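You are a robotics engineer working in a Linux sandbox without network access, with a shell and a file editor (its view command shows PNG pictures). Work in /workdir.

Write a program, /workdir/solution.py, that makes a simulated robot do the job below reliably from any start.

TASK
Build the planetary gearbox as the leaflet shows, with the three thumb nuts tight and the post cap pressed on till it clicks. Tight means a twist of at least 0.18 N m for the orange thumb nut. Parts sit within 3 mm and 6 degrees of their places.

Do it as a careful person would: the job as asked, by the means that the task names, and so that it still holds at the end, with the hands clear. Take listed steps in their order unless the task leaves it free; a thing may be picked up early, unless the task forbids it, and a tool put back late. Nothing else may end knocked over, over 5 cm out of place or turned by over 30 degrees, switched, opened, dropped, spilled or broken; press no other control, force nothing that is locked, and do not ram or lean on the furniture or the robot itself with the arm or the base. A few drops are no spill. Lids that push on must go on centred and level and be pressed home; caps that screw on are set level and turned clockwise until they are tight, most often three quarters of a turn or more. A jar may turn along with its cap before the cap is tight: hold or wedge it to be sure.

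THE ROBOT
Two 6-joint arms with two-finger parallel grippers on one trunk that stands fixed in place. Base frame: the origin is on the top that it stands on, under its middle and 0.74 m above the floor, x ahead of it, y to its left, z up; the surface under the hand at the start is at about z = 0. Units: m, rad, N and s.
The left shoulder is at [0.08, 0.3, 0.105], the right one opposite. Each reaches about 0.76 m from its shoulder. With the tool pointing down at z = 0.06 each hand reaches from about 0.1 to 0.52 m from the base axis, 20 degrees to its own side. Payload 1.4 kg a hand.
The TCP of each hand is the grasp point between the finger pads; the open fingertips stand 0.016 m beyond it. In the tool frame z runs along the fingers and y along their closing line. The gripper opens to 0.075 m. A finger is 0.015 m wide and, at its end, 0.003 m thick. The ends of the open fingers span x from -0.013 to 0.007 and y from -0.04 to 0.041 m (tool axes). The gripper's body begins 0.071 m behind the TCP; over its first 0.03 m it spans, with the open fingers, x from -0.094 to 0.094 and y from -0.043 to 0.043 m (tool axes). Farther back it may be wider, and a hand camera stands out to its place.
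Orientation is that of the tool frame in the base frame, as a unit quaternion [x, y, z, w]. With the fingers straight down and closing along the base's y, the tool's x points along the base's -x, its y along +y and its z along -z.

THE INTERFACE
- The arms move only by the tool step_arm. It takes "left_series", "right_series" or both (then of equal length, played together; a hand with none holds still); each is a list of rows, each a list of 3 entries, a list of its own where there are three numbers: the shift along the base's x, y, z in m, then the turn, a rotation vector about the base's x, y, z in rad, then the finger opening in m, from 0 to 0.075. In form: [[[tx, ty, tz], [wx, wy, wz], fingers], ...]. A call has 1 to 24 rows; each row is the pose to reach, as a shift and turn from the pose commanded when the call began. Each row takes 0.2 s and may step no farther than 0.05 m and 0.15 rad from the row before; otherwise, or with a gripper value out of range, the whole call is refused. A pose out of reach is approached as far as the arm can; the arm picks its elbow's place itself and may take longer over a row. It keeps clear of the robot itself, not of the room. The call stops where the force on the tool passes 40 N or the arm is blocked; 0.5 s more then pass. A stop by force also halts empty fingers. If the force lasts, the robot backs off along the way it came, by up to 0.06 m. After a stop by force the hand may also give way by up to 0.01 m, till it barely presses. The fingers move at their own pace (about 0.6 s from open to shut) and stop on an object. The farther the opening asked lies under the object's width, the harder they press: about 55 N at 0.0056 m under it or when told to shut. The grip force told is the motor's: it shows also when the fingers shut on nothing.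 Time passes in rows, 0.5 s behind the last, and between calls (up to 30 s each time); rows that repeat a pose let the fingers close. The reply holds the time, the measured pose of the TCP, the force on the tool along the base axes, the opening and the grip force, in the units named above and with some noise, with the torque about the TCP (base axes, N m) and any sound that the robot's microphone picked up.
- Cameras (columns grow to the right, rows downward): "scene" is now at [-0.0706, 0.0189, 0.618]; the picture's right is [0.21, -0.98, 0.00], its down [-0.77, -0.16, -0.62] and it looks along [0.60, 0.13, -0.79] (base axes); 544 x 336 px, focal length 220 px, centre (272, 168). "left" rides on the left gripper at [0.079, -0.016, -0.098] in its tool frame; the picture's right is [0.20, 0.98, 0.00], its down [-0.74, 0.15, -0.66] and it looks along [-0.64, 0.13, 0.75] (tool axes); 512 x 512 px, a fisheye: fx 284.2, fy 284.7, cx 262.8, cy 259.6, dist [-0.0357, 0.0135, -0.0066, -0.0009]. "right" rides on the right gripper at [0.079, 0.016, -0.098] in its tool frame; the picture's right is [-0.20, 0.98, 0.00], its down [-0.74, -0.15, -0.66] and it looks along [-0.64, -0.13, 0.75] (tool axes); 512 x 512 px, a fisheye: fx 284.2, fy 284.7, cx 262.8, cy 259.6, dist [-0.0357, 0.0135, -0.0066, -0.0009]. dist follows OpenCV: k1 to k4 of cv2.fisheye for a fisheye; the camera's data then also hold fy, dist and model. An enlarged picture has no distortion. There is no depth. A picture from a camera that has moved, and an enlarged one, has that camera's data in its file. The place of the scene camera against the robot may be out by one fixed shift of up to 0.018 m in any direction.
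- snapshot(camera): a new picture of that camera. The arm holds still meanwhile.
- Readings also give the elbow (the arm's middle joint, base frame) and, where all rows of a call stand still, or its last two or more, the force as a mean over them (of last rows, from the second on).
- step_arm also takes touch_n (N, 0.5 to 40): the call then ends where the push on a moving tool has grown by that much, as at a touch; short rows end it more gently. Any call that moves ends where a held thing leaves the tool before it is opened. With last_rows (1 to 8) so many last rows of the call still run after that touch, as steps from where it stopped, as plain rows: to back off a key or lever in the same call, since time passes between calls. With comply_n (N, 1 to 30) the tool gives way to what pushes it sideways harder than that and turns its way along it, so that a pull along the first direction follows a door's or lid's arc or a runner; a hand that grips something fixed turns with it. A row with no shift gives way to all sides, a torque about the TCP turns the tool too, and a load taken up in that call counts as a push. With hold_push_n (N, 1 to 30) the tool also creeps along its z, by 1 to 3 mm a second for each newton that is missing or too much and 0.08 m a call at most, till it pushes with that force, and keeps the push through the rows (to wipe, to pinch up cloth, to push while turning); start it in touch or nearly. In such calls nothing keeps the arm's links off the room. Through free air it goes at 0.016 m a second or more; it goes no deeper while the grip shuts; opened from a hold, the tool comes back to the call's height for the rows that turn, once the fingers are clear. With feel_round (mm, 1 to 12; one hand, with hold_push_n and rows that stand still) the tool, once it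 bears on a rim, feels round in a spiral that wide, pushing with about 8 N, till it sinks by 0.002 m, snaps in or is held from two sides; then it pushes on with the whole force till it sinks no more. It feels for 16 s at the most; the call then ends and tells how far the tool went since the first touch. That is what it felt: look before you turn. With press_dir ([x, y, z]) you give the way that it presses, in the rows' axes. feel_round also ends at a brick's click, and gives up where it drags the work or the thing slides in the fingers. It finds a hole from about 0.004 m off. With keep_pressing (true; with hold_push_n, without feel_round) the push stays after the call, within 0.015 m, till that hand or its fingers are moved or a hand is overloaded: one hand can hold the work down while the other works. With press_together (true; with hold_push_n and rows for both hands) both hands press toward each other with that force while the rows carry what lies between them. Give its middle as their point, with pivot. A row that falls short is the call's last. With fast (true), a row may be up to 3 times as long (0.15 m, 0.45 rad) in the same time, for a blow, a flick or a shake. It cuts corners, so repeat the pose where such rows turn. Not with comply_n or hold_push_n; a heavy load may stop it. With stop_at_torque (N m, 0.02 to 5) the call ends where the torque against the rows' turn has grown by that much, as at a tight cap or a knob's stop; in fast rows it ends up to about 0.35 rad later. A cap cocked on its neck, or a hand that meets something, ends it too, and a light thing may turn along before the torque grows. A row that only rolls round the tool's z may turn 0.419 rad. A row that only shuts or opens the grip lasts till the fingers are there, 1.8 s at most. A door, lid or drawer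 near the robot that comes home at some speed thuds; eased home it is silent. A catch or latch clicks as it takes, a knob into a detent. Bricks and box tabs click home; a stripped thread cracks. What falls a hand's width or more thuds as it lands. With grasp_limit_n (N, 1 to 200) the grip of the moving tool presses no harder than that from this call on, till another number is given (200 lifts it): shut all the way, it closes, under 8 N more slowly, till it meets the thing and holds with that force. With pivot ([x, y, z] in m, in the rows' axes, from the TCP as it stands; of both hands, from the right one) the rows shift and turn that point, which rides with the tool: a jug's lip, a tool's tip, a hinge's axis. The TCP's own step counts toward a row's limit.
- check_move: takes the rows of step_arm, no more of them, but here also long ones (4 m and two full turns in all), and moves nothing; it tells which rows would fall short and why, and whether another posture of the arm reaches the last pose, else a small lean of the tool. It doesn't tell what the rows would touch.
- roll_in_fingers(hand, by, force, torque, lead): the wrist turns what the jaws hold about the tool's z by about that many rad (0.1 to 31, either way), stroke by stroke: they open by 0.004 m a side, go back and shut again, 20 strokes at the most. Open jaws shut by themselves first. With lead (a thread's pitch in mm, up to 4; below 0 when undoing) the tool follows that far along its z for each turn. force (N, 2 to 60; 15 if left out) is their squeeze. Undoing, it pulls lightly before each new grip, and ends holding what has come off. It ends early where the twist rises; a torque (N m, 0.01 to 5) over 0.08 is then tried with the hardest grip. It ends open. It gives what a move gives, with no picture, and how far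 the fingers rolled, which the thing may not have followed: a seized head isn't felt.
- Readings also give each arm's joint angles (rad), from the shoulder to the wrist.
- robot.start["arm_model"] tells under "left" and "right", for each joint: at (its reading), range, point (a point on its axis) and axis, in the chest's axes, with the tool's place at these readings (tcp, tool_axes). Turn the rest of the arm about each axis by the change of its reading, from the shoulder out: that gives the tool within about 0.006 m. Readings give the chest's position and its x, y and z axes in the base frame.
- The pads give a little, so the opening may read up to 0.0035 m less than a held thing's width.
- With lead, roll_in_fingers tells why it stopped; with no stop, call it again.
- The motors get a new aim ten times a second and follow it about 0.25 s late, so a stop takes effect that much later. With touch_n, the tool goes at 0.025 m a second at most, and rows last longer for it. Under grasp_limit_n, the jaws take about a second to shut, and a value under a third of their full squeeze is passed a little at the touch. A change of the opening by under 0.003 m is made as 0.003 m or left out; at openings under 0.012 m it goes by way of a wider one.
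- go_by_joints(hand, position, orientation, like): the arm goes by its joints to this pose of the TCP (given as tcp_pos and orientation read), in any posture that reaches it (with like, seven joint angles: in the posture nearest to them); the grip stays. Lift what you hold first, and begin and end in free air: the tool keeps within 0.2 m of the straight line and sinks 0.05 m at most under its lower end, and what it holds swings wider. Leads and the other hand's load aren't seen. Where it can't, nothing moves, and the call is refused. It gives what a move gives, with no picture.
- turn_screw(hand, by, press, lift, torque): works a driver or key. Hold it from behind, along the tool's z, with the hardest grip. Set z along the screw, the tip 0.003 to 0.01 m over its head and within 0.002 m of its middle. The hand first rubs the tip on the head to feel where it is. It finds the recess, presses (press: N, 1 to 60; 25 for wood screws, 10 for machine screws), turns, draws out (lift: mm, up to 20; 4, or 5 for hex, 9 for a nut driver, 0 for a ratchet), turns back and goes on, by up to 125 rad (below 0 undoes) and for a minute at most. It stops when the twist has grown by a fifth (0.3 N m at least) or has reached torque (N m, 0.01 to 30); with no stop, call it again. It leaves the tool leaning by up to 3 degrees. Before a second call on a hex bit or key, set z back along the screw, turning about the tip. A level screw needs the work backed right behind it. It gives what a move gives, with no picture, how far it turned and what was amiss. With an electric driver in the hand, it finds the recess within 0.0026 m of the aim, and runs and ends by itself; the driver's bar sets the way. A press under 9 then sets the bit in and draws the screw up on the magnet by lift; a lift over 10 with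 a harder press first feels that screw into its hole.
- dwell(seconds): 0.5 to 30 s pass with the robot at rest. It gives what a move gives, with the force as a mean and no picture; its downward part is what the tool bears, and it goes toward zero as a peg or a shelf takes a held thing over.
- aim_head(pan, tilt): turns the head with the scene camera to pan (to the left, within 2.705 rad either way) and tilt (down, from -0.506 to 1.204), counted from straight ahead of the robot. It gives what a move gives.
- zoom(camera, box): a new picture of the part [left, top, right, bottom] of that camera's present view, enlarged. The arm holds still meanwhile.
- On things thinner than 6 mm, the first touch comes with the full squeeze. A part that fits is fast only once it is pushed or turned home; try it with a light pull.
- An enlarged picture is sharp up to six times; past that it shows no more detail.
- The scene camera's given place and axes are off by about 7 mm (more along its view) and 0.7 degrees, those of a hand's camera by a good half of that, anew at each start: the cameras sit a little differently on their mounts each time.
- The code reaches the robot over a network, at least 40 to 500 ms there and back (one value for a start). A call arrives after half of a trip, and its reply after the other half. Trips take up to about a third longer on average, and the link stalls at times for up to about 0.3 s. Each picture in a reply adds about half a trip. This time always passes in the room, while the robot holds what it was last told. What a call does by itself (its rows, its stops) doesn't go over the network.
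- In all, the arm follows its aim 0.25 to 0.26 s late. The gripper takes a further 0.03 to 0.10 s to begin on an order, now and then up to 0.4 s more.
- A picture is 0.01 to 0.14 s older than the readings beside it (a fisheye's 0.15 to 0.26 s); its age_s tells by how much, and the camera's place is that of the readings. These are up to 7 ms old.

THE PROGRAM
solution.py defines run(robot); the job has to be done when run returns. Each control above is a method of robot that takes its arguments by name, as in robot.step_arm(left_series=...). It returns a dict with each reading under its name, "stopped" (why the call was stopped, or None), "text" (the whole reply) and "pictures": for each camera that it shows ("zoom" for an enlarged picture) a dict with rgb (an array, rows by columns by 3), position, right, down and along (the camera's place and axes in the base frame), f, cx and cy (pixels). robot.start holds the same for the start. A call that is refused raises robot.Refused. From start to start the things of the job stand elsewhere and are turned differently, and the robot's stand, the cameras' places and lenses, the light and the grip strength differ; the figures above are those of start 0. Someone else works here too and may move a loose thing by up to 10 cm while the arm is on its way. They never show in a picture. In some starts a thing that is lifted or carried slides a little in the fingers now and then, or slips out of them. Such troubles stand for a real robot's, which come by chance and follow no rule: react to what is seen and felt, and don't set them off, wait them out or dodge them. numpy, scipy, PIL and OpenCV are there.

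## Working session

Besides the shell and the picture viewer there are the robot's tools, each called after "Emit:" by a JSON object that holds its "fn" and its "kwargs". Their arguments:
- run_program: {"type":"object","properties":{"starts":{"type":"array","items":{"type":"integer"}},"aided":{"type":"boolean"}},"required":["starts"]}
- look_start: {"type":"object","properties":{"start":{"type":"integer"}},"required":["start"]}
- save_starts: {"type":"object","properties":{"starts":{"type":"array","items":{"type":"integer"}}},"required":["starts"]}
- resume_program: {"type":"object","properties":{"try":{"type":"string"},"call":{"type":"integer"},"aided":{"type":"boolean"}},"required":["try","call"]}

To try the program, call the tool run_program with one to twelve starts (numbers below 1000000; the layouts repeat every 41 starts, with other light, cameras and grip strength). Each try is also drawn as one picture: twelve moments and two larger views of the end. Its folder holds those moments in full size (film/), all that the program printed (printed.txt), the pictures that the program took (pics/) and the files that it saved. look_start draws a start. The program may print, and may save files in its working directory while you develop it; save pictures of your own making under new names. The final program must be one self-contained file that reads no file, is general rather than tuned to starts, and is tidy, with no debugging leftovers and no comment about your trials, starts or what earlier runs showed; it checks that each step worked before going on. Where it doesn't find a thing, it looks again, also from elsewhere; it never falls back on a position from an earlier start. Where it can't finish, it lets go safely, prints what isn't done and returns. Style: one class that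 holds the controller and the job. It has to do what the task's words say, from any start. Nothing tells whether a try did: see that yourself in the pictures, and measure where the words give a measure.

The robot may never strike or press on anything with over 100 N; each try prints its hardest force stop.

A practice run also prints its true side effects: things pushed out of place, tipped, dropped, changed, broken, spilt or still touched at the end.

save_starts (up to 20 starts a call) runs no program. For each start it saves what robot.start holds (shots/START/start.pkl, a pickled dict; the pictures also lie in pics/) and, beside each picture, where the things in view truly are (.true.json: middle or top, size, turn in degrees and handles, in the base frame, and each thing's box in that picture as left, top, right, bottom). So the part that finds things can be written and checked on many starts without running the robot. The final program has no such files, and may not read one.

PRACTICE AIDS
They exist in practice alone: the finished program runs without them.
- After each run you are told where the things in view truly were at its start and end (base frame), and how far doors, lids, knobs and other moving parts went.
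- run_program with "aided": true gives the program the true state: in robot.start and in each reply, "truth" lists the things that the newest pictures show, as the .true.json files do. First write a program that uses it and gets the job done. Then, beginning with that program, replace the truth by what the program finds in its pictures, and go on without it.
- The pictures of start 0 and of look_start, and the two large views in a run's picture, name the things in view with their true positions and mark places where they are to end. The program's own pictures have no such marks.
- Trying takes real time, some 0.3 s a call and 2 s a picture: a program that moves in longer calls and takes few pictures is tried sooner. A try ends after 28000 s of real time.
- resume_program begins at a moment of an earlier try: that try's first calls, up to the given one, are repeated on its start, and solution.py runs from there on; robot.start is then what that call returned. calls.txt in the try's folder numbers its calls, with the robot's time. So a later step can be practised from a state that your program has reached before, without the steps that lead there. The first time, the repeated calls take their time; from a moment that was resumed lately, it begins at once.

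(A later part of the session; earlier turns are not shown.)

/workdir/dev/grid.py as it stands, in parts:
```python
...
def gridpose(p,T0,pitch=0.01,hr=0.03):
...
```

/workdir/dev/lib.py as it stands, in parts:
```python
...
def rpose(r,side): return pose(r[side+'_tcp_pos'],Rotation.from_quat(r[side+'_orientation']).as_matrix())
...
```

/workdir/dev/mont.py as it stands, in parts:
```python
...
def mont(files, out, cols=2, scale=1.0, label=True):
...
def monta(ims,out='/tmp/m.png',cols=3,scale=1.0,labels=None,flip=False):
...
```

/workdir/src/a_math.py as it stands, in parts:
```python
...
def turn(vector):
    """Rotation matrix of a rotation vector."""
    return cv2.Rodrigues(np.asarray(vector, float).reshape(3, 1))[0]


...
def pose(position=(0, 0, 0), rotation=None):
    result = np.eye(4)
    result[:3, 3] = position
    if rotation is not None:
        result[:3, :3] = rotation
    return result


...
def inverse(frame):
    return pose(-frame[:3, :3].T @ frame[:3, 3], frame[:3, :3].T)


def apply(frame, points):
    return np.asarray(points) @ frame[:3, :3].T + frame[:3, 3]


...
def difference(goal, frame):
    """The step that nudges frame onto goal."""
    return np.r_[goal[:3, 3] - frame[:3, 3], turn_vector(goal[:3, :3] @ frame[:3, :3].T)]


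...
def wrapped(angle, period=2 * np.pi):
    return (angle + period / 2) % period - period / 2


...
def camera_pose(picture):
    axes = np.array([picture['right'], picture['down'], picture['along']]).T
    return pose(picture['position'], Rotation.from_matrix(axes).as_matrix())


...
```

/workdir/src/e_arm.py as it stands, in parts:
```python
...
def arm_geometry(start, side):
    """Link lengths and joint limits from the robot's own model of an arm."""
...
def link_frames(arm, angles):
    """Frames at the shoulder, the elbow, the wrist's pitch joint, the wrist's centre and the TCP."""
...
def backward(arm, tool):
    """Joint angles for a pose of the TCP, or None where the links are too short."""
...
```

```bash
cd /workdir; cat dev/fitkin.py dev/shapes.py dev/fitshape.py dev/views.py dev/mkviews.py dev/mont.py solution.py
```

```text
import sys;sys.path.insert(0,'dev')
from grid import *
L=pickle.load(open('runs/004_start0/exp.pkl','rb'));Gd=pickle.load(open('data/grid004.pkl','rb'))
st=L[0][2];side='left';a=Arm(st,side)
X=inv(a.T0)@campose(st['pictures'][side]);print(np.round(X,4))
D=[]
for i,(T,fr,n) in Gd.items():
    if L[i][1]['camera']!=side: continue
    C=campose(L[i][2]['pictures'][side]);qr=joints(L[i-1][2],side);q,_=a.ik(C@inv(X),qr)
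    qc,_=a.ik(L[i][3][side],q)
    qp=joints([l for l in L[:i-1] if 'left_tcp_pos' in l[2]][-1][2],side)
    T=T.copy();T[:2,3]=C[:2,3]+((T[:2,3]-C[:2,3]-[0.013,0.025])+0.025)%0.05-0.025
    D.append((q,T,qc,qp,qr))
print('q-qr rms',np.std([d[0]-d[4] for d in D],0))
print('cmd-q mean',np.round(np.mean([d[2]-d[0] for d in D],0),4),'sd',np.round(np.std([d[2]-d[0] for d in D],0),4),'max',np.round(np.abs([d[2]-d[0] for d in D]).max(0),4))
def grav(q):
    T=np.eye(4);P=[];A=[];Ts=[]
    for i in range(6):
        P.append(xf(T,a.pt[i]));A.append(T[:3,:3]@a.ax[i]);R=rv(a.ax[i]*(q[i]-a.at[i]));T=T@T_(R,a.pt[i]-R@a.pt[i]);Ts.append(T)
    coms=[(1,(a.pt[1]+a.pt[2])/2,1.47),(2,(a.pt[2]+a.pt[3])/2,0.98),(3,a.pt[3]+[0,0,-0.05],0.47),(4,a.pt[5]+[0,0,0.03],0.4),(5,a.pt[5]+[-0.015,0,-0.03],0.7)]
    return np.array([sum(A[j]@np.cross(xf(Ts[l],c)-P[j],[0,0,-9.81*m]) for l,c,m in coms if l>=j) for j in range(6)])
Gv=np.array([grav(d[0]) for d in D]);print('grav',np.round(Gv.min(0),2),np.round(Gv.max(0),2))
def res(x,use):
    r=[]
    for (q,T,qc,qp,_),g in zip(D,Gv):
        dq=x[:6]+use[0]*x[15:21]*g+use[1]*x[21:27]*np.tanh(g/0.03)+use[2]*x[27:33]*np.sign(q-qp)
        F=T_(np.eye(3),a.pt[0])@T_(rv([x[33],x[34],x[14]]),[x[12],x[13],x[35]])@T_(np.eye(3),-a.pt[0])@a.fk(q+dq)@X@T_(rv(x[6:9]),x[9:12])
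        r.append(np.r_[(T[:3,3]-F[:3,3]+x[36]*(T[:3,3]-[0.3,0.2,0]))*1e3,lg(T[:3,:3]@F[:3,:3].T)*200])
    return np.array(r)
np.set_printoptions(precision=4,suppress=True,linewidth=200)
for use in ((0,0,0),(1,0,0),(1,1,0),(1,1,1)):
    o=least_squares(lambda x:np.r_[res(x,use).ravel(),x*3,x[14]*1e3],np.zeros(37))
    r=res(o.x,use);x=o.x
    print(use,'rms mm',r[:,:3].std(0),'deg',np.degrees(r[:,3:].std(0)/200))
    print('  off',x[:6],'cam',x[6:12],'grid',x[12:15],'base',x[33:]);print('  sag',x[15:21],'play',x[21:27],'dir',x[27:33])
import sys;sys.path.insert(0,'/workdir/dev')
for f in ('a_math','b_shape','d_fit'): exec(open(f'/workdir/src/{f}.py').read())
from types import SimpleNamespace as NS
TH=np.radians([90,210,330])
def gear(p,z0,z1,ph=0):
    full=[(p.root,p.wr),(p.rp,p.wp),(p.tip,p.wt)];end=[(p.root-p.cr,p.er),(p.rp,p.ep),(p.etip,p.et)]
    return stacked([(toothed(12,end,ph),z0),(toothed(12,full,ph),z0+p.bev),(toothed(12,full,ph),z1-p.bev),(toothed(12,end,ph),z1)])
P=dict(
 base=dict(w=70,near=-55,far=79,cr=8,h=8,ch=0.6,pr=4.9,ph=89,pc=1.2,R=62,sr=3,sh=76,sc=0.8),
 bearing=dict(R=15,h=9,ch=0.6,so=12.2,si=8.1,b=5,d=0.4),
 carrier=dict(hub=14,half=8,L=30,h=7.5,b=5.3,pr=4,ph=31,pc=1.6),
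 ring=dict(R=54.5,z0=16,z1=30,ch=0.8,tip=42.8,wt=3.2,rp=45,wp=2.3,root=48.3,wr=1.1,bev=1.3,ew=1.0,L=62,lr=8.3,lh=48,lc=0.6,b=3.6,ph=0.0873),
 planet=dict(root=11.7,wr=1.2,rp=14.5,wp=1.65,tip=17.1,wt=0.6,cr=0.5,er=0.4,ep=0.4,etip=16.5,et=0.2,bev=1.5,h=14,hub=9,top=27,ch=0.8,b=4.3,bc=0.8),
 sun=dict(ph=0.2618,root=11.7,wr=1.2,rp=14.5,wp=1.65,tip=16.6,wt=0.6,cr=0.5,er=0.4,ep=0.4,etip=16,et=0.2,bev=1.5,h=14,hub=11.5,sh=41,ch=0.6,sq=8,top=50,b=5.3),
 cover=dict(hub=21,half=8,end=9.3,L=62,h=8,ch=0.5,b=12,sb=3.6),
 nut=dict(R=12.4,r=11.4,z0=5,h=16,ch=0.6,col=6,br=4.3,b=3,w1=1.7,w2=0.6),
 crank=dict(hub=15.5,half=7,L=35,end=7.5,h=10,sq=8.45,top=36,tc=1.8),
 cap=dict(R=10,h=15,tc=1.3,tz=1.5,g0=9,g1=11,gd=0.5,bc=0.4))
def shape(name,p):
    p=NS(**p)
    if name=='base':
        o=lambda c:boxed(-p.w+c,p.w-c,p.near+c,p.far-c,p.cr-c)
        return [stacked([(o(0),0),(o(0),p.h-p.ch),(o(p.ch),p.h)]),turned([(p.pr,p.h),(p.pr,p.ph-p.pc),(p.pr-p.pc,p.ph)],sides=24)]+[turned([(p.sr,p.h),(p.sr,p.sh-p.sc),(p.sr-p.sc,p.sh)],polar(p.R,a),24) for a in TH],[]
    if name=='bearing':
        return [turned([(p.R-p.ch,0),(p.R,p.ch),(p.R,p.h-p.ch),(p.R-p.ch,p.h),(p.so,p.h),(p.so-.01,p.h-p.d),(p.si+.01,p.h-p.d),(p.si,p.h)])],[turned([(p.b,0),(p.b,p.h)])]
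    if name=='carrier':
        o=lambda c:spoked(3,p.hub-c,p.half-c,p.half-c,p.L,-np.pi/2)
        return [stacked([(o(0),0),(o(0),p.h)])]+[turned([(p.pr,p.h),(p.pr,p.ph-p.pc),(p.pr-p.pc,p.ph)],polar(p.L,a+np.pi),24) for a in TH],[turned([(p.b,0),(p.b,p.h)])]
    if name=='ring':
        g=lambda e:toothed(36,[(p.tip+e*0.3,min(p.wt+e*0.4,3.7)),(p.rp,p.wp+e),(p.root,p.wr+e)],p.ph)
        return [turned([(p.R,p.z0),(p.R,p.z1-p.ch),(p.R-p.ch,p.z1)],sides=96)]+[turned([(p.lr,0),(p.lr,p.lh-p.lc),(p.lr-p.lc,p.lh)],polar(p.L,a),32) for a in TH],[stacked([(g(0),p.z0),(g(0),p.z1-p.bev),(g(p.ew),p.z1)])]+[turned([(p.b,0),(p.b,p.lh)],polar(p.L,a),24) for a in TH]
    if name=='planet':
        return [gear(p,0,p.h),turned([(p.hub,p.h),(p.hub,p.top-p.ch),(p.hub-p.ch,p.top)])],[turned([(p.b,0),(p.b,p.top-p.bc),(p.b+p.bc,p.top)])]
    if name=='sun':
        b=lambda s:boxed(-s,s,-s,s)
        return [gear(p,0,p.h,p.ph),turned([(p.hub,p.h),(p.hub,p.sh-p.ch),(p.hub-p.ch,p.sh)]),stacked([(b(p.sq),p.sh),(b(p.sq),p.top)])],[turned([(p.b,0),(p.b,p.top)])]
    if name=='cover':
        o=lambda c:spoked(3,p.hub-c,p.half-c,p.end-c,p.L,np.pi/2)
        return [stacked([(o(0),0),(o(0),p.h-p.ch),(o(p.ch),p.h)])],[turned([(p.b,0),(p.b,p.h)])]+[turned([(p.sb,0),(p.sb,p.h)],polar(p.L,a),24) for a in TH]
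    if name=='nut':
        o=lambda c:toothed(14,[(p.r-c,2.3),(p.R-c-0.35,p.w1),(p.R-c,p.w2)])
        return [turned([(p.col,0),(p.col,p.z0)]),stacked([(o(0),p.z0),(o(0),p.h-p.ch),(o(p.ch),p.h)]),turned([(p.br,p.h-0.01),(p.br,p.h+0.01)])],[turned([(p.b,0),(p.b,p.h+0.01)],sides=24)]
    if name=='crank':
        o=lambda c:spoked(1,p.hub-c,p.half-c,p.end-c,p.L)
        return [stacked([(o(0),0),(o(0),p.h)]),turned([(p.end,p.h),(p.end,p.top-p.tc),(p.end-p.tc,p.top)],(p.L,0),32)],[stacked([(boxed(-p.sq,p.sq,-p.sq,p.sq),z) for z in (0,p.h)])]
    if name=='cap':
        return [turned([(p.R-p.bc,0),(p.R,p.bc),(p.R,p.g0),(p.R-p.gd,(p.g0+p.g1)/2),(p.R,p.g1),(p.R,p.h-p.tz),(p.R-p.tc,p.h)])],[]
def overlay(view,model,frame,others=(),size=512,crop=True,flip=True):
    idx,out=visible_edges(view,model,frame,others,most=4000);px=pixels_of(view,apply(frame,model.points[idx]))
    im=view.picture['rgb'];lo=np.zeros(2);s=size/im.shape[1]
    if crop and len(px):
        c=(px.min(0)+px.max(0))/2;h=np.ptp(px,axis=0).max()/2*1.1;lo=c-h;s=size/(2*h)
    M=np.array([[s,0,-lo[0]*s],[0,s,-lo[1]*s]]);im=cv2.warpAffine(im,M,(size,size),flags=cv2.INTER_CUBIC)
    im=(255*(im/255.)**0.7).astype(np.uint8)
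    for u,o in zip((px-lo)*s,out): cv2.circle(im,tuple(np.round(u*16).astype(int)),10,(255,0,255) if o else (0,255,0),-1,cv2.LINE_AA,4)
    return im[::-1,::-1] if flip else im
from shapes import *
import pickle,json,os
from mont import monta
V=pickle.load(open('/workdir/data/views0.pkl','rb'))
TRUE={'carrier':(0.286,0.167,-156,(0,7.5)),'ring':(0.396,0.404,6,(0,-8)),'planet':(0.433,0.251,36,(0,0)),'crank':(0.343,0.282,84,(-13.5,0)),'cap':(0.374,0.212,122,(0,0)),'bearing':(0.22,0.308,-121,(0,0)),'nut':(0.207,0.027,-112,(0,0)),'sun':(0.15,-0.02,-165,(0,0)),'base':(0.408,0.011,-179,(0,-12)),'cover':(0.331,-0.175,-172,(0,-15.5))}
def verts(name,p):
    s,h=shape(name,p);e=[loft_edges(l,1) for l in s+h]
    return np.concatenate([x[0] for x in e]),np.concatenate([x[1] for x in e])
def fit(name,p,fixed=(),iters=(8,6,4,3,3,2,2,2)):
    x,y,yaw,o=TRUE[name];F=upright(x,y,-0.0004,np.radians(yaw))@pose(np.r_[o,0]*MM)
    vs=[v for v in V[name]+(V['ringdet'] if name=='ring' else []) if not(name=='bearing' and v[0].startswith('006'))]
    views=[make_view(v[1],v[2]) for v in vs];keys=[k for k in p if k not in fixed];p=dict(p);p0=dict(p)
    m=make_model(*shape(name,p));Fs=[fit_pose([v],m,F,[.002,.002,.0002,.002,.002,.02])[0] for v in views]
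    for reach in iters:
        m=make_model(*shape(name,p));a,b=verts(name,p);D=[]
        for k in keys:
            a2,b2=verts(name,{**p,k:p[k]+1e-3});D.append(((a2-a)[m.edge]*(1-m.share)+(b2-b)[m.edge]*m.share)/1e-3*MM)
        D=np.array(D);n=len(keys);N=n+6*len(views);A=np.zeros((N,N));g=np.zeros(N);conf=[]
        A[:n,:n]+=np.eye(n)/0.5**2;g[:n]+=np.array([p0[k]-p[k] for k in keys])/0.5**2
        Fm=nudged(F,np.median([difference(f,F) for f in Fs],0)*[1,1,0,0,0,1])
        for j,(v,f) in enumerate(zip(views,Fs)):
            s=slice(n+6*j,n+6*j+6);fi=1/np.array([.0003,.0003,.0003,.0015,.0015,.002])**2;A[s,s]+=np.diag(fi);g[s]+=fi*difference(Fm,f)
            idx,out=visible_edges(v,m,f,most=2000)
            if len(idx)<20: conf.append(0);continue
            pts,px,nn=edge_lines(v,m,f,idx);off,st=find_edges(v,px,nn,reach)
            sl=np.stack([np.sum((pixels_of(v,pts+1e-5*ax)-px)*nn,1)/1e-5 for ax in np.eye(3)],1)
            J=np.zeros((len(idx),N));J[:,:n]=np.einsum('kij,ij->ik',D[:,idx]@f[:3,:3].T,sl);J[:,s]=np.c_[sl,np.cross(pts-f[:3,3],sl)]
            w=st*np.where(out,1,.6)/(1+(off/(0.35*reach))**2)**2*2/reach**2
            A+=J.T@(J*w[:,None]);g+=J.T@(w*off);conf.append(np.mean(st*(np.abs(off)<1.5)))
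        d=np.linalg.solve(A,g)*1.4
        for i,k in enumerate(keys): p[k]+=d[i]
        Fs=[nudged(f,d[n+6*j:n+6*j+6]) for j,f in enumerate(Fs)]
    m=make_model(*shape(name,p))
    print(name,{k:round(float(v),2) for k,v in p.items()});print('   z',np.round(np.median([f[2,3] for f in Fs])*1e3,2),'conf',np.round(conf,2),'dpos',np.round(difference(Fm,F)*[1e3,1e3,1e3,57,57,57],1))
    return p,m,views,Fs,vs
if __name__=='__main__':
    ims=[];lab=[]
    for arg in sys.argv[1:]:
        name,*ks=arg.split(':')
        p,m,views,Fs,vs=fit(name,P[name])
        for k in ks: ims.append(overlay(views[int(k)],m,Fs[int(k)]));lab.append(name+vs[int(k)][0])
    if ims: monta(ims,'/tmp/m.png',3,labels=lab)
import sys;sys.path.insert(0,'/workdir/dev')
from grid import *
from mont import monta
TRUE={'carrier':(0.286,0.167,-156),'ring':(0.396,0.404,6),'planet':(0.433,0.251,36),'crank':(0.343,0.282,84),'cap':(0.374,0.212,122),'bearing':(0.22,0.308,-121),'nut':(0.207,0.027,-112),'sun':(0.15,-0.02,-165),'base':(0.408,0.011,-179),'cover':(0.331,-0.175,-172)}
V=pickle.load(open('/workdir/data/views0.pkl','rb'))
def rect(p,T,c,h,half,n=512,yaw=0):
    g=(np.arange(n)+0.5-n/2)/(n/2)*half
    X,Y=np.meshgrid(g,-g);P=np.c_[X.ravel(),Y.ravel(),np.zeros(n*n)]@rv([0,0,yaw]).T+[c[0],c[1],h]
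    uv=(proj(p,xf(inv(T),P))-0.5).astype(np.float32).reshape(n,n,2)
    im=cv2.remap(p['rgb'],uv[...,0],uv[...,1],cv2.INTER_CUBIC)
    im=(255*(im/255.)**0.7).astype(np.uint8)
    st=0.005 if half<0.04 else 0.01
    for k in range(-int(half/st),int(half/st)+1):
        u=int(round(n/2+k*st/half*n/2))
        for j in range(-int(half/st),int(half/st)+1):
            cv2.circle(im,(u,int(round(n/2+j*st/half*n/2))),2 if k==0 or j==0 else 1,(255,0,255),-1)
    return im

def view(name,k,h,half,d=(0,0),n=512):
    i,z,T=V[name][k][:3];x,y,yaw=TRUE[name]
    return rect(z,T,(x+d[0],y+d[1]),h,half,n,yaw=np.radians(yaw))
import sys;sys.path.insert(0,'/workdir/dev')
from grid import *
V={}
for run in ('004','006'):
    L=pickle.load(open(f'/workdir/runs/{run}_start0/exp.pkl','rb'));st=L[0][2];a=Arm(st,'left');X=inv(a.T0)@campose(st['pictures']['left'])
    dq=np.array([0.0004,0.014,0.0114,-0.0778,0.0155,-0.0202]);dX=T_(rv([-0.0052,-0.0173,0.0118]),[-0.0007,0.0016,-0.0009])
    G=T_(np.eye(3),a.pt[0])@T_(rv([-0.0003,-0.0213,0]),[-0.0076-0.0073,0.0038-0.0077+0.0,0.0009])@T_(np.eye(3),-a.pt[0])
    for i,(fn,kw,r,cmd,dt) in enumerate(L):
        if fn=='snapshot' and kw['camera']=='left':
            p=r['pictures']['left'];C=campose(p);q,_=a.ik(C@inv(X),joints(L[i-1][2],'left'));T0=G@a.fk(q+dq)@X@dX
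            g=gridpose(p,T0,hr=0.006);T=None
            if g is not None:
                T=g[0].copy();T[:2,3]-=[0.0203,0.0327];T[:2,3]=T0[:2,3]+(T[:2,3]-T0[:2,3]+0.005)%0.01-0.005
                if not g[1]>0.8: T=None
                elif run=='006': print(i,kw['tag'],round(g[1],2),np.round((T[:3,3]-T0[:3,3])*1e3,1),np.round(np.degrees(lg(T[:3,:3]@T0[:3,:3].T)),2))
        if fn=='zoom' and kw['camera']=='left' and T is not None:
            z=r['pictures']['zoom'];V.setdefault(kw['tag'],[]).append((f'{run}.{i}',z,T@inv(C)@campose(z),p,T,L[i-2][2].get('left_width')))
pickle.dump(V,open('/workdir/data/views0.pkl','wb'))
print({k:[x[0] for x in v] for k,v in V.items()})
import sys
from PIL import Image, ImageDraw
def mont(files, out, cols=2, scale=1.0, label=True):
    ims=[Image.open(f).convert('RGB') for f in files]
    ims=[i.resize((int(i.width*scale),int(i.height*scale)),Image.LANCZOS) for i in ims]
    w=max(i.width for i in ims);h=max(i.height for i in ims)
    rows=(len(ims)+cols-1)//cols
    M=Image.new('RGB',(w*cols,h*rows))
    for k,i in enumerate(ims):
        if label:
            d=ImageDraw.Draw(i); d.rectangle([0,0,110,11],fill=(0,0,0)); d.text((2,0),files[k].split('/')[-1][:-4],fill=(255,255,0))
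        M.paste(i,((k%cols)*w,(k//cols)*h))
    M.save(out)
if __name__=='__main__':
    mont(sys.argv[4:],sys.argv[1],int(sys.argv[2]),float(sys.argv[3]))
def monta(ims,out='/tmp/m.png',cols=3,scale=1.0,labels=None,flip=False):
    import numpy as np
    ims=[Image.fromarray(np.ascontiguousarray(i[::-1,::-1] if flip else i)) for i in ims]
    if scale!=1: ims=[i.resize((int(i.width*scale),int(i.height*scale)),Image.LANCZOS) for i in ims]
    w=max(i.width for i in ims);h=max(i.height for i in ims)
    rows=(len(ims)+cols-1)//cols
    M=Image.new('RGB',(w*cols,h*rows))
    for k,i in enumerate(ims):
        if labels is not None:
            d=ImageDraw.Draw(i); t=str(labels[k]); d.rectangle([0,0,6*len(t)+4,11],fill=(0,0,0)); d.text((2,0),t,fill=(255,255,0))
        M.paste(i,((k%cols)*w,(k//cols)*h))
    M.save(out)
exec(open('/workdir/dev/lib.py').read())
def run(robot):
    d=Dev(robot);rng=np.random.default_rng(1)
    tr={t['name']:t for t in robot.start['truth']};B=np.array(tr['gearbox base']['centre']);B[2]=0
    d.goq('right',np.array([-0.9,-0.3,1.7,1.2,0,0]))
    side='left';a=d.arm[side];cam=robot.start['pictures'][side];X=inverse(rpose(robot.start,side))@camera_pose(cam)
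    d.go(side,hand_pose(d.cmd[side][:3,3]+[-0.03,0,0.04],np.arctan2(d.cmd[side][1,3]-0.3,d.cmd[side][0,3]-0.06),0.35))
    n=0;P=[]
    while n<36:
        p=B+[rng.uniform(-0.12,0.02),rng.uniform(-0.2,0.25),rng.uniform(0.135,0.19)];az=np.arctan2(p[1]-0.3,p[0]-0.06)
        T=hand_pose(p,az+rng.uniform(-1.6,1.6),rng.uniform(-0.1,0.7));T=nudged(T,np.r_[0,0,0,rng.normal(size=3)*0.15])
        q=backward(a,T)
        if q is None or np.any(q<a.low+0.1) or np.any(q>a.high-0.1) or q[2]<0.6 or np.hypot(p[0]-0.06,p[1]-0.3)<0.24 or np.hypot(p[0],p[1])<0.22 or T[2,2]>-0.7: continue
        n+=1;P.append(q)
    P.sort(key=lambda q:(q[5]>0,q[0]*(1 if q[5]>0 else -1)))
    for q in P:
        d.goq(side,q,hold=4);p=d.call('snapshot',camera=side,tag='cal')['pictures'][side]
        pts=apply(inverse(camera_pose(p)),np.array([B+[x,y,z] for x in (-0.08,0.08) for y in (-0.08,0.08) for z in (0,0.05)]))
        u=project(p,pts.mean(0))
        if abs(u[0]-262)<110 and 60<u[1]<260: d.call('zoom',camera=side,box=zoom_box(p,pts),tag='base')
    d.save()
```

```bash
cd /workdir; cat > dev/cal1.py <<'EOF'
import sys;sys.path.insert(0,'/workdir/dev')
import grid as G
exec(open('/workdir/dev/lib.py').read())
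out={}
for s in (0,5,7):
    L=pickle.load(open(f'/workdir/runs/007_start{s}/exp.pkl','rb'));st=L[0][2];a=arm_geometry(st,'left')
    X=inverse(rpose(st,'left'))@camera_pose(st['pictures']['left'])
    D=[];t0=time.time()
    for i,(fn,kw,r,cmd) in enumerate(L):
        if fn=='snapshot':
            p=r['pictures']['left'];C=camera_pose(p);q=backward(a,C@inverse(X));qc=backward(a,cmd['left'])
            g=G.gridpose(p,C,hr=0.035)
            if g is None: print(s,i,None);continue
            D.append((i,q,qc,g[0],g[1],g[2],C))
    print(s,time.time()-t0,np.round([d[4] for d in D],2))
    out[s]=(a,X,D)
pickle.dump(out,open('/workdir/data/cal007.pkl','wb'))
EOF
python3 dev/cal1.py
```

```text
0 3.687124013900757 [0.91 0.88 0.89 0.86 0.87 0.91 0.89 0.91 0.9  0.88 0.89 0.9  0.89 0.87
 0.89 0.86 0.87 0.82 0.86 0.88 0.87 0.88 0.9  0.91 0.9  0.89 0.88 0.92
 0.92 0.89 0.87 0.89 0.93 0.91 0.91 0.9 ]
5 4.831870079040527 [0.89 0.89 0.89 0.91 0.91 0.91 0.92 0.9  0.88 0.89 0.89 0.88 0.89 0.86
 0.88 0.89 0.89 0.89 0.91 0.9  0.91 0.91 0.9  0.9  0.95 0.9  0.88 0.89
 0.9  0.95 0.89 0.87 0.9  0.85 0.88 0.86]
7 4.474740266799927 [0.92 0.92 0.89 0.89 0.9  0.9  0.93 0.92 0.9  0.86 0.92 0.92 0.92 0.91
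 0.91 0.89 0.88 0.89 0.94 0.92 0.95 0.92 0.92 0.92 0.89 0.95 0.91 0.91
 0.93 0.95 0.94 0.93 0.93 0.92 0.94 0.95]
```

```bash
cd /workdir; cat > dev/cal2.py <<'EOF'
exec(open('/workdir/dev/lib.py').read())
np.set_printoptions(precision=4,suppress=True,linewidth=200)
out=pickle.load(open('/workdir/data/cal007.pkl','rb'))
def grav(a,q):
    F=link_frames(a,q);P=[a.foot,F[0][:3,3],F[1][:3,3],F[2][:3,3],F[3][:3,3],F[3][:3,3]]
    A=[UP,F[0][:3,1],F[0][:3,1],F[0][:3,1],F[2][:3,0],F[3][:3,2]]
    coms=[(1,(P[1]+P[2])/2,1.47),(2,(P[2]+P[3])/2,0.98),(3,(P[3]+P[4])/2,0.47),(4,P[4],0.4),(5,apply(F[3],[0.015,0,0.06]),0.7)]
    return np.array([sum(A[j]@np.cross(c-P[j],[0,0,-9.81*m]) for l,c,m in coms if l>=j) for j in range(6)])
names=dict(off=6,cam=6,grid=3,base=3,sag=6,play=6,dirn=6,gain=6,sin=6,cos=6,link=6,ax=12)
def unpack(x):
    o={};k=0
    for n,c in names.items(): o[n]=x[k:k+c];k+=c
    return SimpleNamespace(**o)
def fk2(a,q,p):
    f=pose(a.foot,turn((0,0,q[0])))@pose((a.shoulder+p.link[0],p.link[4],0),turn((p.ax[0],0,p.ax[1]))@turn((0,q[1],0)))
    f=f@pose((0,0,a.upper+p.link[1]),turn((p.ax[2],0,p.ax[3]))@turn((0,q[2],0)))@pose((0,0,a.fore+p.link[2]),turn((p.ax[4],0,p.ax[5]))@turn((0,q[3],0)))
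    f=f@pose((0,0,a.wrist+p.link[3]),turn((0,0,p.ax[6]))@turn((q[4],0,0))@turn((0,p.ax[7],0)))@pose((p.ax[8]*0.1,p.ax[9]*0.1,0),turn((0,0,q[5])))@pose(a.hand)
    return f
def run(s,use,verbose=False):
    a,X,D=out[s];Gv=np.array([grav(a,d[1]) for d in D]);N=sum(names.values())
    mask=np.concatenate([np.full(c,n in use) for n,c in names.items()])
    def res(y,wrap):
        x=np.zeros(N);x[mask]=y;p=unpack(x);r=[]
        for (i,q,qc,T,fr,n,C),g in zip(D,Gv):
            dq=p.off+p.sag*g+p.play*np.tanh(g/0.03)+p.dirn*np.tanh((qc-q)/0.001)+p.gain*q+p.sin*np.sin(2*q)+p.cos*np.cos(2*q)
            F=pose(a.foot+[p.grid[0],p.grid[1],p.grid[2]],turn([p.base[0],p.base[1],0]))@pose(-a.foot)@fk2(a,q+dq,p)@X@pose(p.cam[:3],turn(p.cam[3:]))
            d=difference(T,F);d[:2]=wrapped(d[:2],wrap) if wrap else 0
            r.append(d*[1e3,1e3,1e3,200,200,200])
        return np.array(r)
    y=least_squares(lambda y:np.r_[res(y,0).ravel(),y*30],np.zeros(mask.sum())).x
    x=np.zeros(N);x[mask]=y;k=list(names).index('grid');gi=int(np.sum(mask[:12]))
    y[gi:gi+2]=0
    def raw(y):
        return res(y,10.)[:,:2]/1e3
    y[gi:gi+2]=np.angle(np.exp(2j*np.pi*raw(y)/0.05).mean(0))/2/np.pi*0.05
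    y=least_squares(lambda y:np.r_[res(y,0.05).ravel(),y*3],y,loss='soft_l1').x
    r=res(y,0.05);x[mask]=y;p=unpack(x)
    print(s,use[4:],'rms mm',r[:,:3].std(0),'deg',np.degrees(r[:,3:].std(0)/200))
    if verbose:
        for n in use: print('    ',n,getattr(p,n))
    return r,p,Gv
if __name__=='__main__':
  b=['off','cam','grid','base']
  for s in out:
    run(s,b,True)
    for e in (['sag'],['play'],['dirn'],['gain'],['link'],['ax'],['sin','cos']): run(s,b+e)
EOF
python3 dev/cal2.py
```

```text
0 [] rms mm [0.4143 0.4698 0.3074] deg [0.1314 0.1002 0.1333]
     off [ 0.0015  0.0128  0.0025 -0.0667 -0.0123  0.0205]
     cam [-0.0009  0.0019  0.0002 -0.0056 -0.0166  0.0128]
     grid [ 0.0042 -0.0212 -0.0019]
     base [ 0.0003 -0.0234  0.    ]
0 ['sag'] rms mm [0.3917 0.4602 0.2676] deg [0.0782 0.0852 0.1262]
0 ['play'] rms mm [0.4317 0.4882 0.3198] deg [0.0969 0.0855 0.134 ]
0 ['dirn'] rms mm [0.4438 0.4663 0.2894] deg [0.0891 0.0677 0.0962]
0 ['gain'] rms mm [0.3967 0.4445 0.292 ] deg [0.0879 0.0828 0.1313]
0 ['link'] rms mm [0.3801 0.4144 0.2607] deg [0.1342 0.0957 0.1328]
0 ['ax'] rms mm [0.4206 0.4513 0.3174] deg [0.1223 0.0879 0.1298]
0 ['sin', 'cos'] rms mm [0.3914 0.4405 0.2863] deg [0.0901 0.0849 0.1254]
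5 [] rms mm [0.4255 0.3079 0.2807] deg [0.13   0.0937 0.1465]
     off [ 0.0014  0.0102 -0.0075  0.0055  0.0015  0.0048]
     cam [ 0.0019  0.0021 -0.0038  0.006   0.0009  0.0068]
     grid [ 0.0181 -0.0171 -0.0051]
     base [ 0.0014 -0.0182  0.    ]
5 ['sag'] rms mm [0.4208 0.2824 0.2307] deg [0.0806 0.0877 0.1463]
5 ['play'] rms mm [0.4339 0.3117 0.2436] deg [0.0858 0.0833 0.1475]
5 ['dirn'] rms mm [0.454  0.3137 0.2532] deg [0.078  0.066  0.1322]
5 ['gain'] rms mm [0.3904 0.276  0.2537] deg [0.0799 0.086  0.1335]
5 ['link'] rms mm [0.3569 0.2895 0.2323] deg [0.1295 0.0943 0.1466]
5 ['ax'] rms mm [0.4073 0.3047 0.2347] deg [0.1153 0.0925 0.1479]
5 ['sin', 'cos'] rms mm [0.4138 0.3234 0.2546] deg [0.0824 0.084  0.1043]
7 [] rms mm [0.6067 0.4144 0.3993] deg [0.1544 0.0942 0.1371]
     off [0.005  0.0168 0.0089 0.0291 0.0245 0.0084]
     cam [-0.0019  0.0022 -0.0085  0.0006 -0.0099  0.0029]
     grid [-0.0218 -0.0135 -0.002 ]
     base [ 0.0082 -0.0255  0.    ]
7 ['sag'] rms mm [0.4934 0.3978 0.3845] deg [0.0982 0.0904 0.1116]
7 ['play'] rms mm [0.5846 0.4582 0.434 ] deg [0.1287 0.0868 0.1195]
7 ['dirn'] rms mm [0.5913 0.4047 0.3454] deg [0.117  0.0786 0.1207]
7 ['gain'] rms mm [0.5023 0.3873 0.4362] deg [0.0933 0.0774 0.1009]
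7 ['link'] rms mm [0.4747 0.3879 0.3581] deg [0.1563 0.0982 0.1345]
7 ['ax'] rms mm [0.5861 0.3945 0.3647] deg [0.1289 0.096  0.123 ]
7 ['sin', 'cos'] rms mm [0.5035 0.3871 0.4166] deg [0.0947 0.0777 0.0835]
```

```bash
cd /workdir; cat > dev/cal3.py <<'EOF'
exec(open('/workdir/dev/cal2.py').read().split("def run(")[0])
names['mom']=4;names['mom2']=2
def run(s,use,verbose=False):
    a,X,D=out[s];Gv=np.array([grav(a,d[1]) for d in D]);N=sum(names.values())
    mask=np.concatenate([np.full(c,n in use) for n,c in names.items()])
    def res(y,wrap):
        x=np.zeros(N);x[mask]=y;p=unpack(x);r=[]
        for (i,q,qc,T,fr,n,C),g in zip(D,Gv):
            dq=p.off+p.sag*g+p.play*np.tanh(g/0.03)+p.dirn*np.tanh((qc-q)/0.001)+p.gain*q+p.sin*np.sin(2*q)+p.cos*np.cos(2*q)
            m=g[1]*np.array([-np.sin(q[0]),np.cos(q[0])]);b=p.base[:2]+p.mom.reshape(2,2)@m*0.1
            F=pose(a.foot+[p.grid[0],p.grid[1],p.grid[2]],turn([b[0],b[1],0]))@pose(-a.foot)@fk2(a,q+dq,p)@X@pose(p.cam[:3],turn(p.cam[3:]))
            d=difference(T@inverse(X),F@inverse(X));d[:2]=wrapped(d[:2],wrap) if wrap else 0
            r.append(d*[1e3,1e3,1e3,200,200,200])
        return np.array(r)
    y=least_squares(lambda y:np.r_[res(y,0).ravel(),y*30],np.zeros(mask.sum())).x
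    x=np.zeros(N);x[mask]=y;gi=int(np.sum(mask[:12]))
    y[gi:gi+2]=0
    y[gi:gi+2]=np.angle(np.exp(2j*np.pi*res(y,10.)[:,:2]/1e3/0.05).mean(0))/2/np.pi*0.05
    y=least_squares(lambda y:np.r_[res(y,0.05).ravel(),y*3],y,loss='soft_l1').x
    r=res(y,0.05);x[mask]=y;p=unpack(x)
    print(s,use[4:],'rms mm',r[:,:3].std(0),'deg',np.degrees(r[:,3:].std(0)/200))
    if verbose:
        for n in use: print('    ',n,getattr(p,n))
    return r,p,Gv
if __name__=='__main__':
  b=['off','cam','grid','base']
  for s in out:
    run(s,b);run(s,b+['sag','dirn'],True);run(s,b+['sag','dirn','mom']);run(s,b+['sag','dirn','play']);run(s,b+['sag','dirn','link']);run(s,b+['sag','dirn','gain']);run(s,b+['sag','dirn','sin','cos','gain','ax','link','play','mom'])
EOF
python3 dev/cal3.py
```

```text
0 [] rms mm [0.4533 0.5988 0.2776] deg [0.1312 0.0964 0.1339]
0 ['sag', 'dirn'] rms mm [0.3909 0.5156 0.25  ] deg [0.0747 0.063  0.0942]
     off [ 0.0021  0.0104 -0.0035 -0.0667 -0.0127  0.0209]
     cam [-0.0008  0.0009  0.0011 -0.007  -0.0168  0.0131]
     grid [ 0.004  -0.0215 -0.0008]
     base [-0.0003 -0.0226  0.    ]
     sag [ 0.      0.0002  0.001   0.0058  0.0123 -0.0017]
     dirn [ 0.0001 -0.0003 -0.0003 -0.0004 -0.0021 -0.0008]
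0 ['sag', 'dirn', 'mom'] rms mm [0.3889 0.5097 0.2456] deg [0.0738 0.0616 0.0954]
0 ['sag', 'dirn', 'play'] rms mm [0.3766 0.5146 0.2511] deg [0.0753 0.0634 0.0924]
0 ['sag', 'dirn', 'link'] rms mm [0.3683 0.4804 0.2363] deg [0.0726 0.0552 0.0946]
0 ['sag', 'dirn', 'gain'] rms mm [0.3512 0.4806 0.2398] deg [0.0725 0.0606 0.0885]
0 ['sag', 'dirn', 'sin', 'cos', 'gain', 'ax', 'link', 'play', 'mom'] rms mm [0.291  0.4306 0.2191] deg [0.0635 0.0671 0.0707]
5 [] rms mm [0.4544 0.4076 0.2167] deg [0.1273 0.0961 0.1461]
5 ['sag', 'dirn'] rms mm [0.4446 0.3517 0.1754] deg [0.0571 0.0696 0.1232]
     off [ 0.0012  0.0079 -0.0124  0.0043  0.0019  0.0047]
     cam [ 0.0019  0.0012 -0.003   0.0054  0.0009  0.0067]
     grid [ 0.0183 -0.0171 -0.0037]
     base [ 0.0011 -0.0193 -0.    ]
     sag [ 0.      0.0004  0.0013  0.0038  0.0195 -0.0391]
     dirn [ 0.0004 -0.0002 -0.0002 -0.0004 -0.0013 -0.0009]
5 ['sag', 'dirn', 'mom'] rms mm [0.436  0.3539 0.1547] deg [0.0537 0.0675 0.1246]
5 ['sag', 'dirn', 'play'] rms mm [0.435  0.3547 0.1761] deg [0.0539 0.0682 0.1241]
5 ['sag', 'dirn', 'link'] rms mm [0.3714 0.3688 0.1775] deg [0.0502 0.0667 0.123 ]
5 ['sag', 'dirn', 'gain'] rms mm [0.4071 0.3623 0.1891] deg [0.0544 0.0759 0.088 ]
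5 ['sag', 'dirn', 'sin', 'cos', 'gain', 'ax', 'link', 'play', 'mom'] rms mm [0.3132 0.3654 0.1548] deg [0.0511 0.0638 0.083 ]
7 [] rms mm [0.5819 0.4144 0.4456] deg [0.1471 0.1041 0.1363]
7 ['sag', 'dirn'] rms mm [0.4718 0.3981 0.2984] deg [0.0772 0.0798 0.0997]
     off [ 0.0033  0.0113 -0.0137  0.0365  0.0217  0.008 ]
     cam [-0.002   0.0013 -0.0076 -0.0006 -0.0093  0.0029]
     grid [-0.0214 -0.014  -0.0031]
     base [ 0.0041 -0.025  -0.    ]
     sag [-0.      0.0009  0.0031  0.0052  0.0241 -0.0584]
     dirn [-0.0003 -0.0009 -0.0005 -0.0004 -0.0011 -0.001 ]
7 ['sag', 'dirn', 'mom'] rms mm [0.4705 0.3932 0.2906] deg [0.0776 0.0791 0.0994]
7 ['sag', 'dirn', 'play'] rms mm [0.4653 0.3999 0.2966] deg [0.0772 0.0814 0.0972]
7 ['sag', 'dirn', 'link'] rms mm [0.4466 0.3894 0.2983] deg [0.0744 0.074  0.1014]
7 ['sag', 'dirn', 'gain'] rms mm [0.4743 0.3999 0.3031] deg [0.0756 0.0697 0.0709]
7 ['sag', 'dirn', 'sin', 'cos', 'gain', 'ax', 'link', 'play', 'mom'] rms mm [0.3908 0.3201 0.2349] deg [0.07   0.0601 0.063 ]
```

```bash
cd /workdir; cat > /tmp/a.py <<'EOF'
exec(open('/workdir/dev/lib.py').read())
from mont import *
L=pickle.load(open('runs/006_start0/exp.pkl','rb'))
for i in range(140,len(L)):
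    fn,kw,r,*_=L[i]
    print(i,fn,kw.get('tag'),kw.get('camera'),r.get('left_width'))
mont([f'shots/{s}/pics/000_scene.png' for s in (0,1,3,5,7,11)],'/tmp/m.png',2,1.4)
EOF
python3 /tmp/a.py | tail -32; ls shots/0 shots/0/pics; python3 -c "
import json;d=json.load(open('/workdir/shots/0/pics/000_scene.true.json'));print(json.dumps(d)[:1500])"
```

```text
140 snapshot cover left None
141 zoom cover left None
142 step_arm None None 0.075
143 dwell None None 0.075
144 snapshot cover left None
145 zoom cover left None
146 step_arm None None 0.075
147 dwell None None 0.075
148 snapshot cover left None
149 zoom cover left None
150 step_arm None None 0.075
151 step_arm None None 0.075
152 snapshot fingers left None
153 zoom fingers left None
154 step_arm None None 0.05
155 snapshot fingers left None
156 zoom fingers left None
157 step_arm None None 0.03
158 snapshot fingers left None
159 zoom fingers left None
160 step_arm None None 0.015
161 snapshot fingers left None
162 zoom fingers left None
163 step_arm None None 0.0
164 snapshot fingers left None
165 zoom fingers left None
shots/0:
pics
start.pkl

shots/0/pics:
000_left.json
000_left.png
000_left.true.json
000_right.json
000_right.png
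000_right.true.json
000_scene.json
000_scene.png
000_scene.true.json
{"time_s": 0.0, "things": [{"name": "gearbox base", "centre": [0.408, 0.011, 0.045], "size": [0.14, 0.134, 0.089], "yaw": -179.0, "tilt": 0, "foot_top_z": [0.0, 0.089], "box": [277, 140, 321, 189]}, {"name": "sealed bearing", "centre": [0.22, 0.308, 0.005], "size": [0.03, 0.03, 0.009], "yaw": -121.0, "tilt": 0, "foot_top_z": [0.0, 0.009], "box": [190, 196, 201, 206]}, {"name": "planet carrier", "centre": [0.286, 0.167, 0.016], "size": [0.068, 0.061, 0.031], "yaw": -156.0, "tilt": 0, "foot_top_z": [0.0, 0.031], "box": [236, 178, 257, 200]}, {"name": "ring gear", "centre": [0.396, 0.404, 0.024], "size": [0.124, 0.126, 0.048], "yaw": 6.0, "tilt": 0, "foot_top_z": [0.0, 0.048], "box": [169, 133, 208, 169]}, {"name": "planet gear", "centre": [0.433, 0.251, 0.014], "size": [0.034, 0.034, 0.027], "yaw": 36.0, "tilt": 0, "foot_top_z": [0.0, 0.027], "box": [230, 147, 239, 157]}, {"name": "planet gear", "centre": [0.074, 0.157, 0.014], "size": [0.034, 0.034, 0.027], "yaw": 63.0, "tilt": 0, "foot_top_z": [0.0, 0.027], "box": [219, 253, 233, 268]}, {"name": "planet gear", "centre": [0.247, 0.473, 0.014], "size": [0.034, 0.034, 0.027], "yaw": -177.0, "tilt": 0, "foot_top_z": [0.0, 0.027]}, {"name": "sun gear", "centre": [0.15, -0.02, 0.025], "size": [0.033, 0.033, 0.05], "yaw": -165.0, "tilt": 0, "foot_top_z": [0.0, 0.05], "box": [292, 236, 305, 252]}, {"name": "three-armed cover", "centre": [0.331, -0.175, 0.004], "size": [0.126, 0.112, 0.008], "yaw": -172.0, "tilt": 0, "foot_top_z": [0.
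```

View /tmp/m.png

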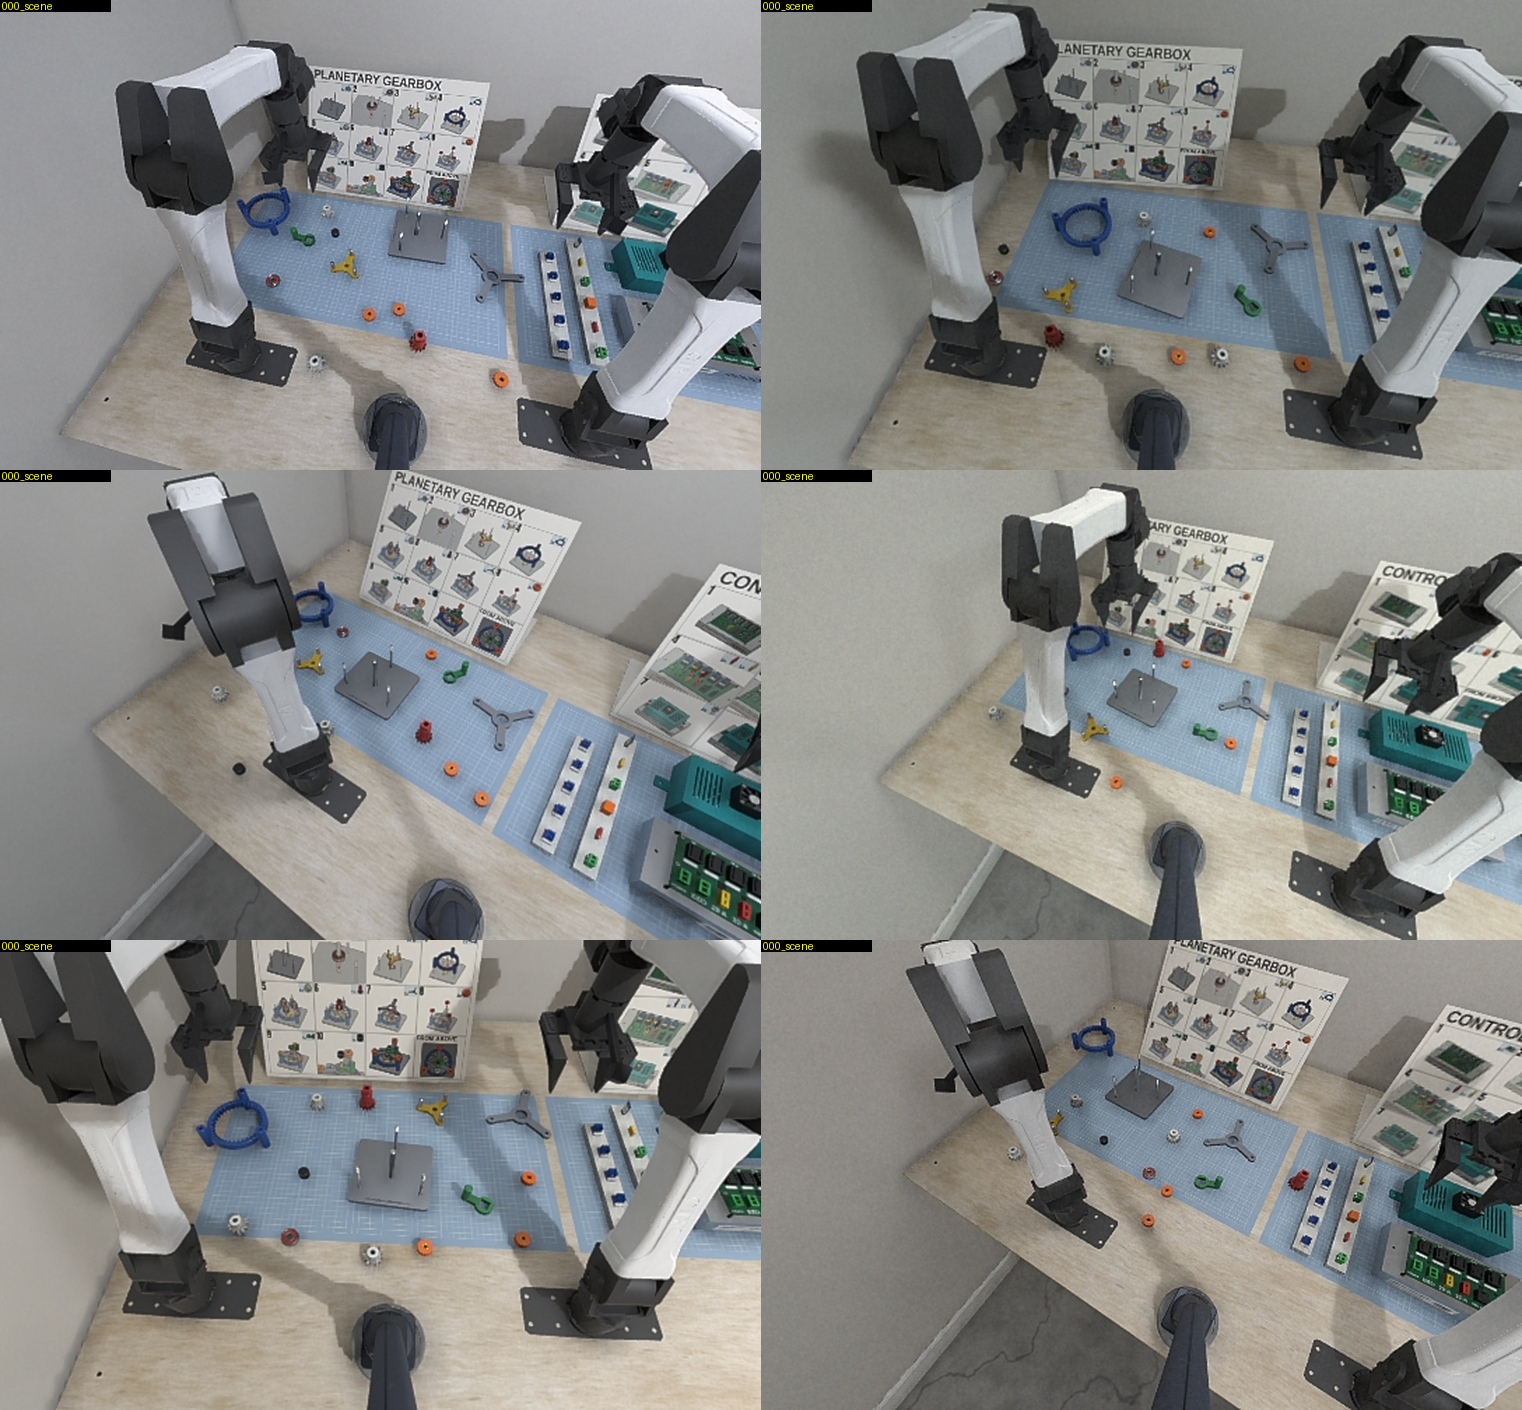

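```bash
cd /workdir; cat > /tmp/a.py <<'EOF'
exec(open('/workdir/dev/lib.py').read())
from mont import *
L=pickle.load(open('runs/006_start0/exp.pkl','rb'))
ims=[];lab=[]
for i in (152,158,164,153,159,165):
    p=list(L[i][2]['pictures'].values())[0];ims.append((255*(p['rgb']/255.)**0.6).astype(np.uint8));lab.append(i)
monta(ims,'/tmp/m.png',3,labels=lab,flip=True)
EOF
python3 /tmp/a.py
```

```text
(no output)
```

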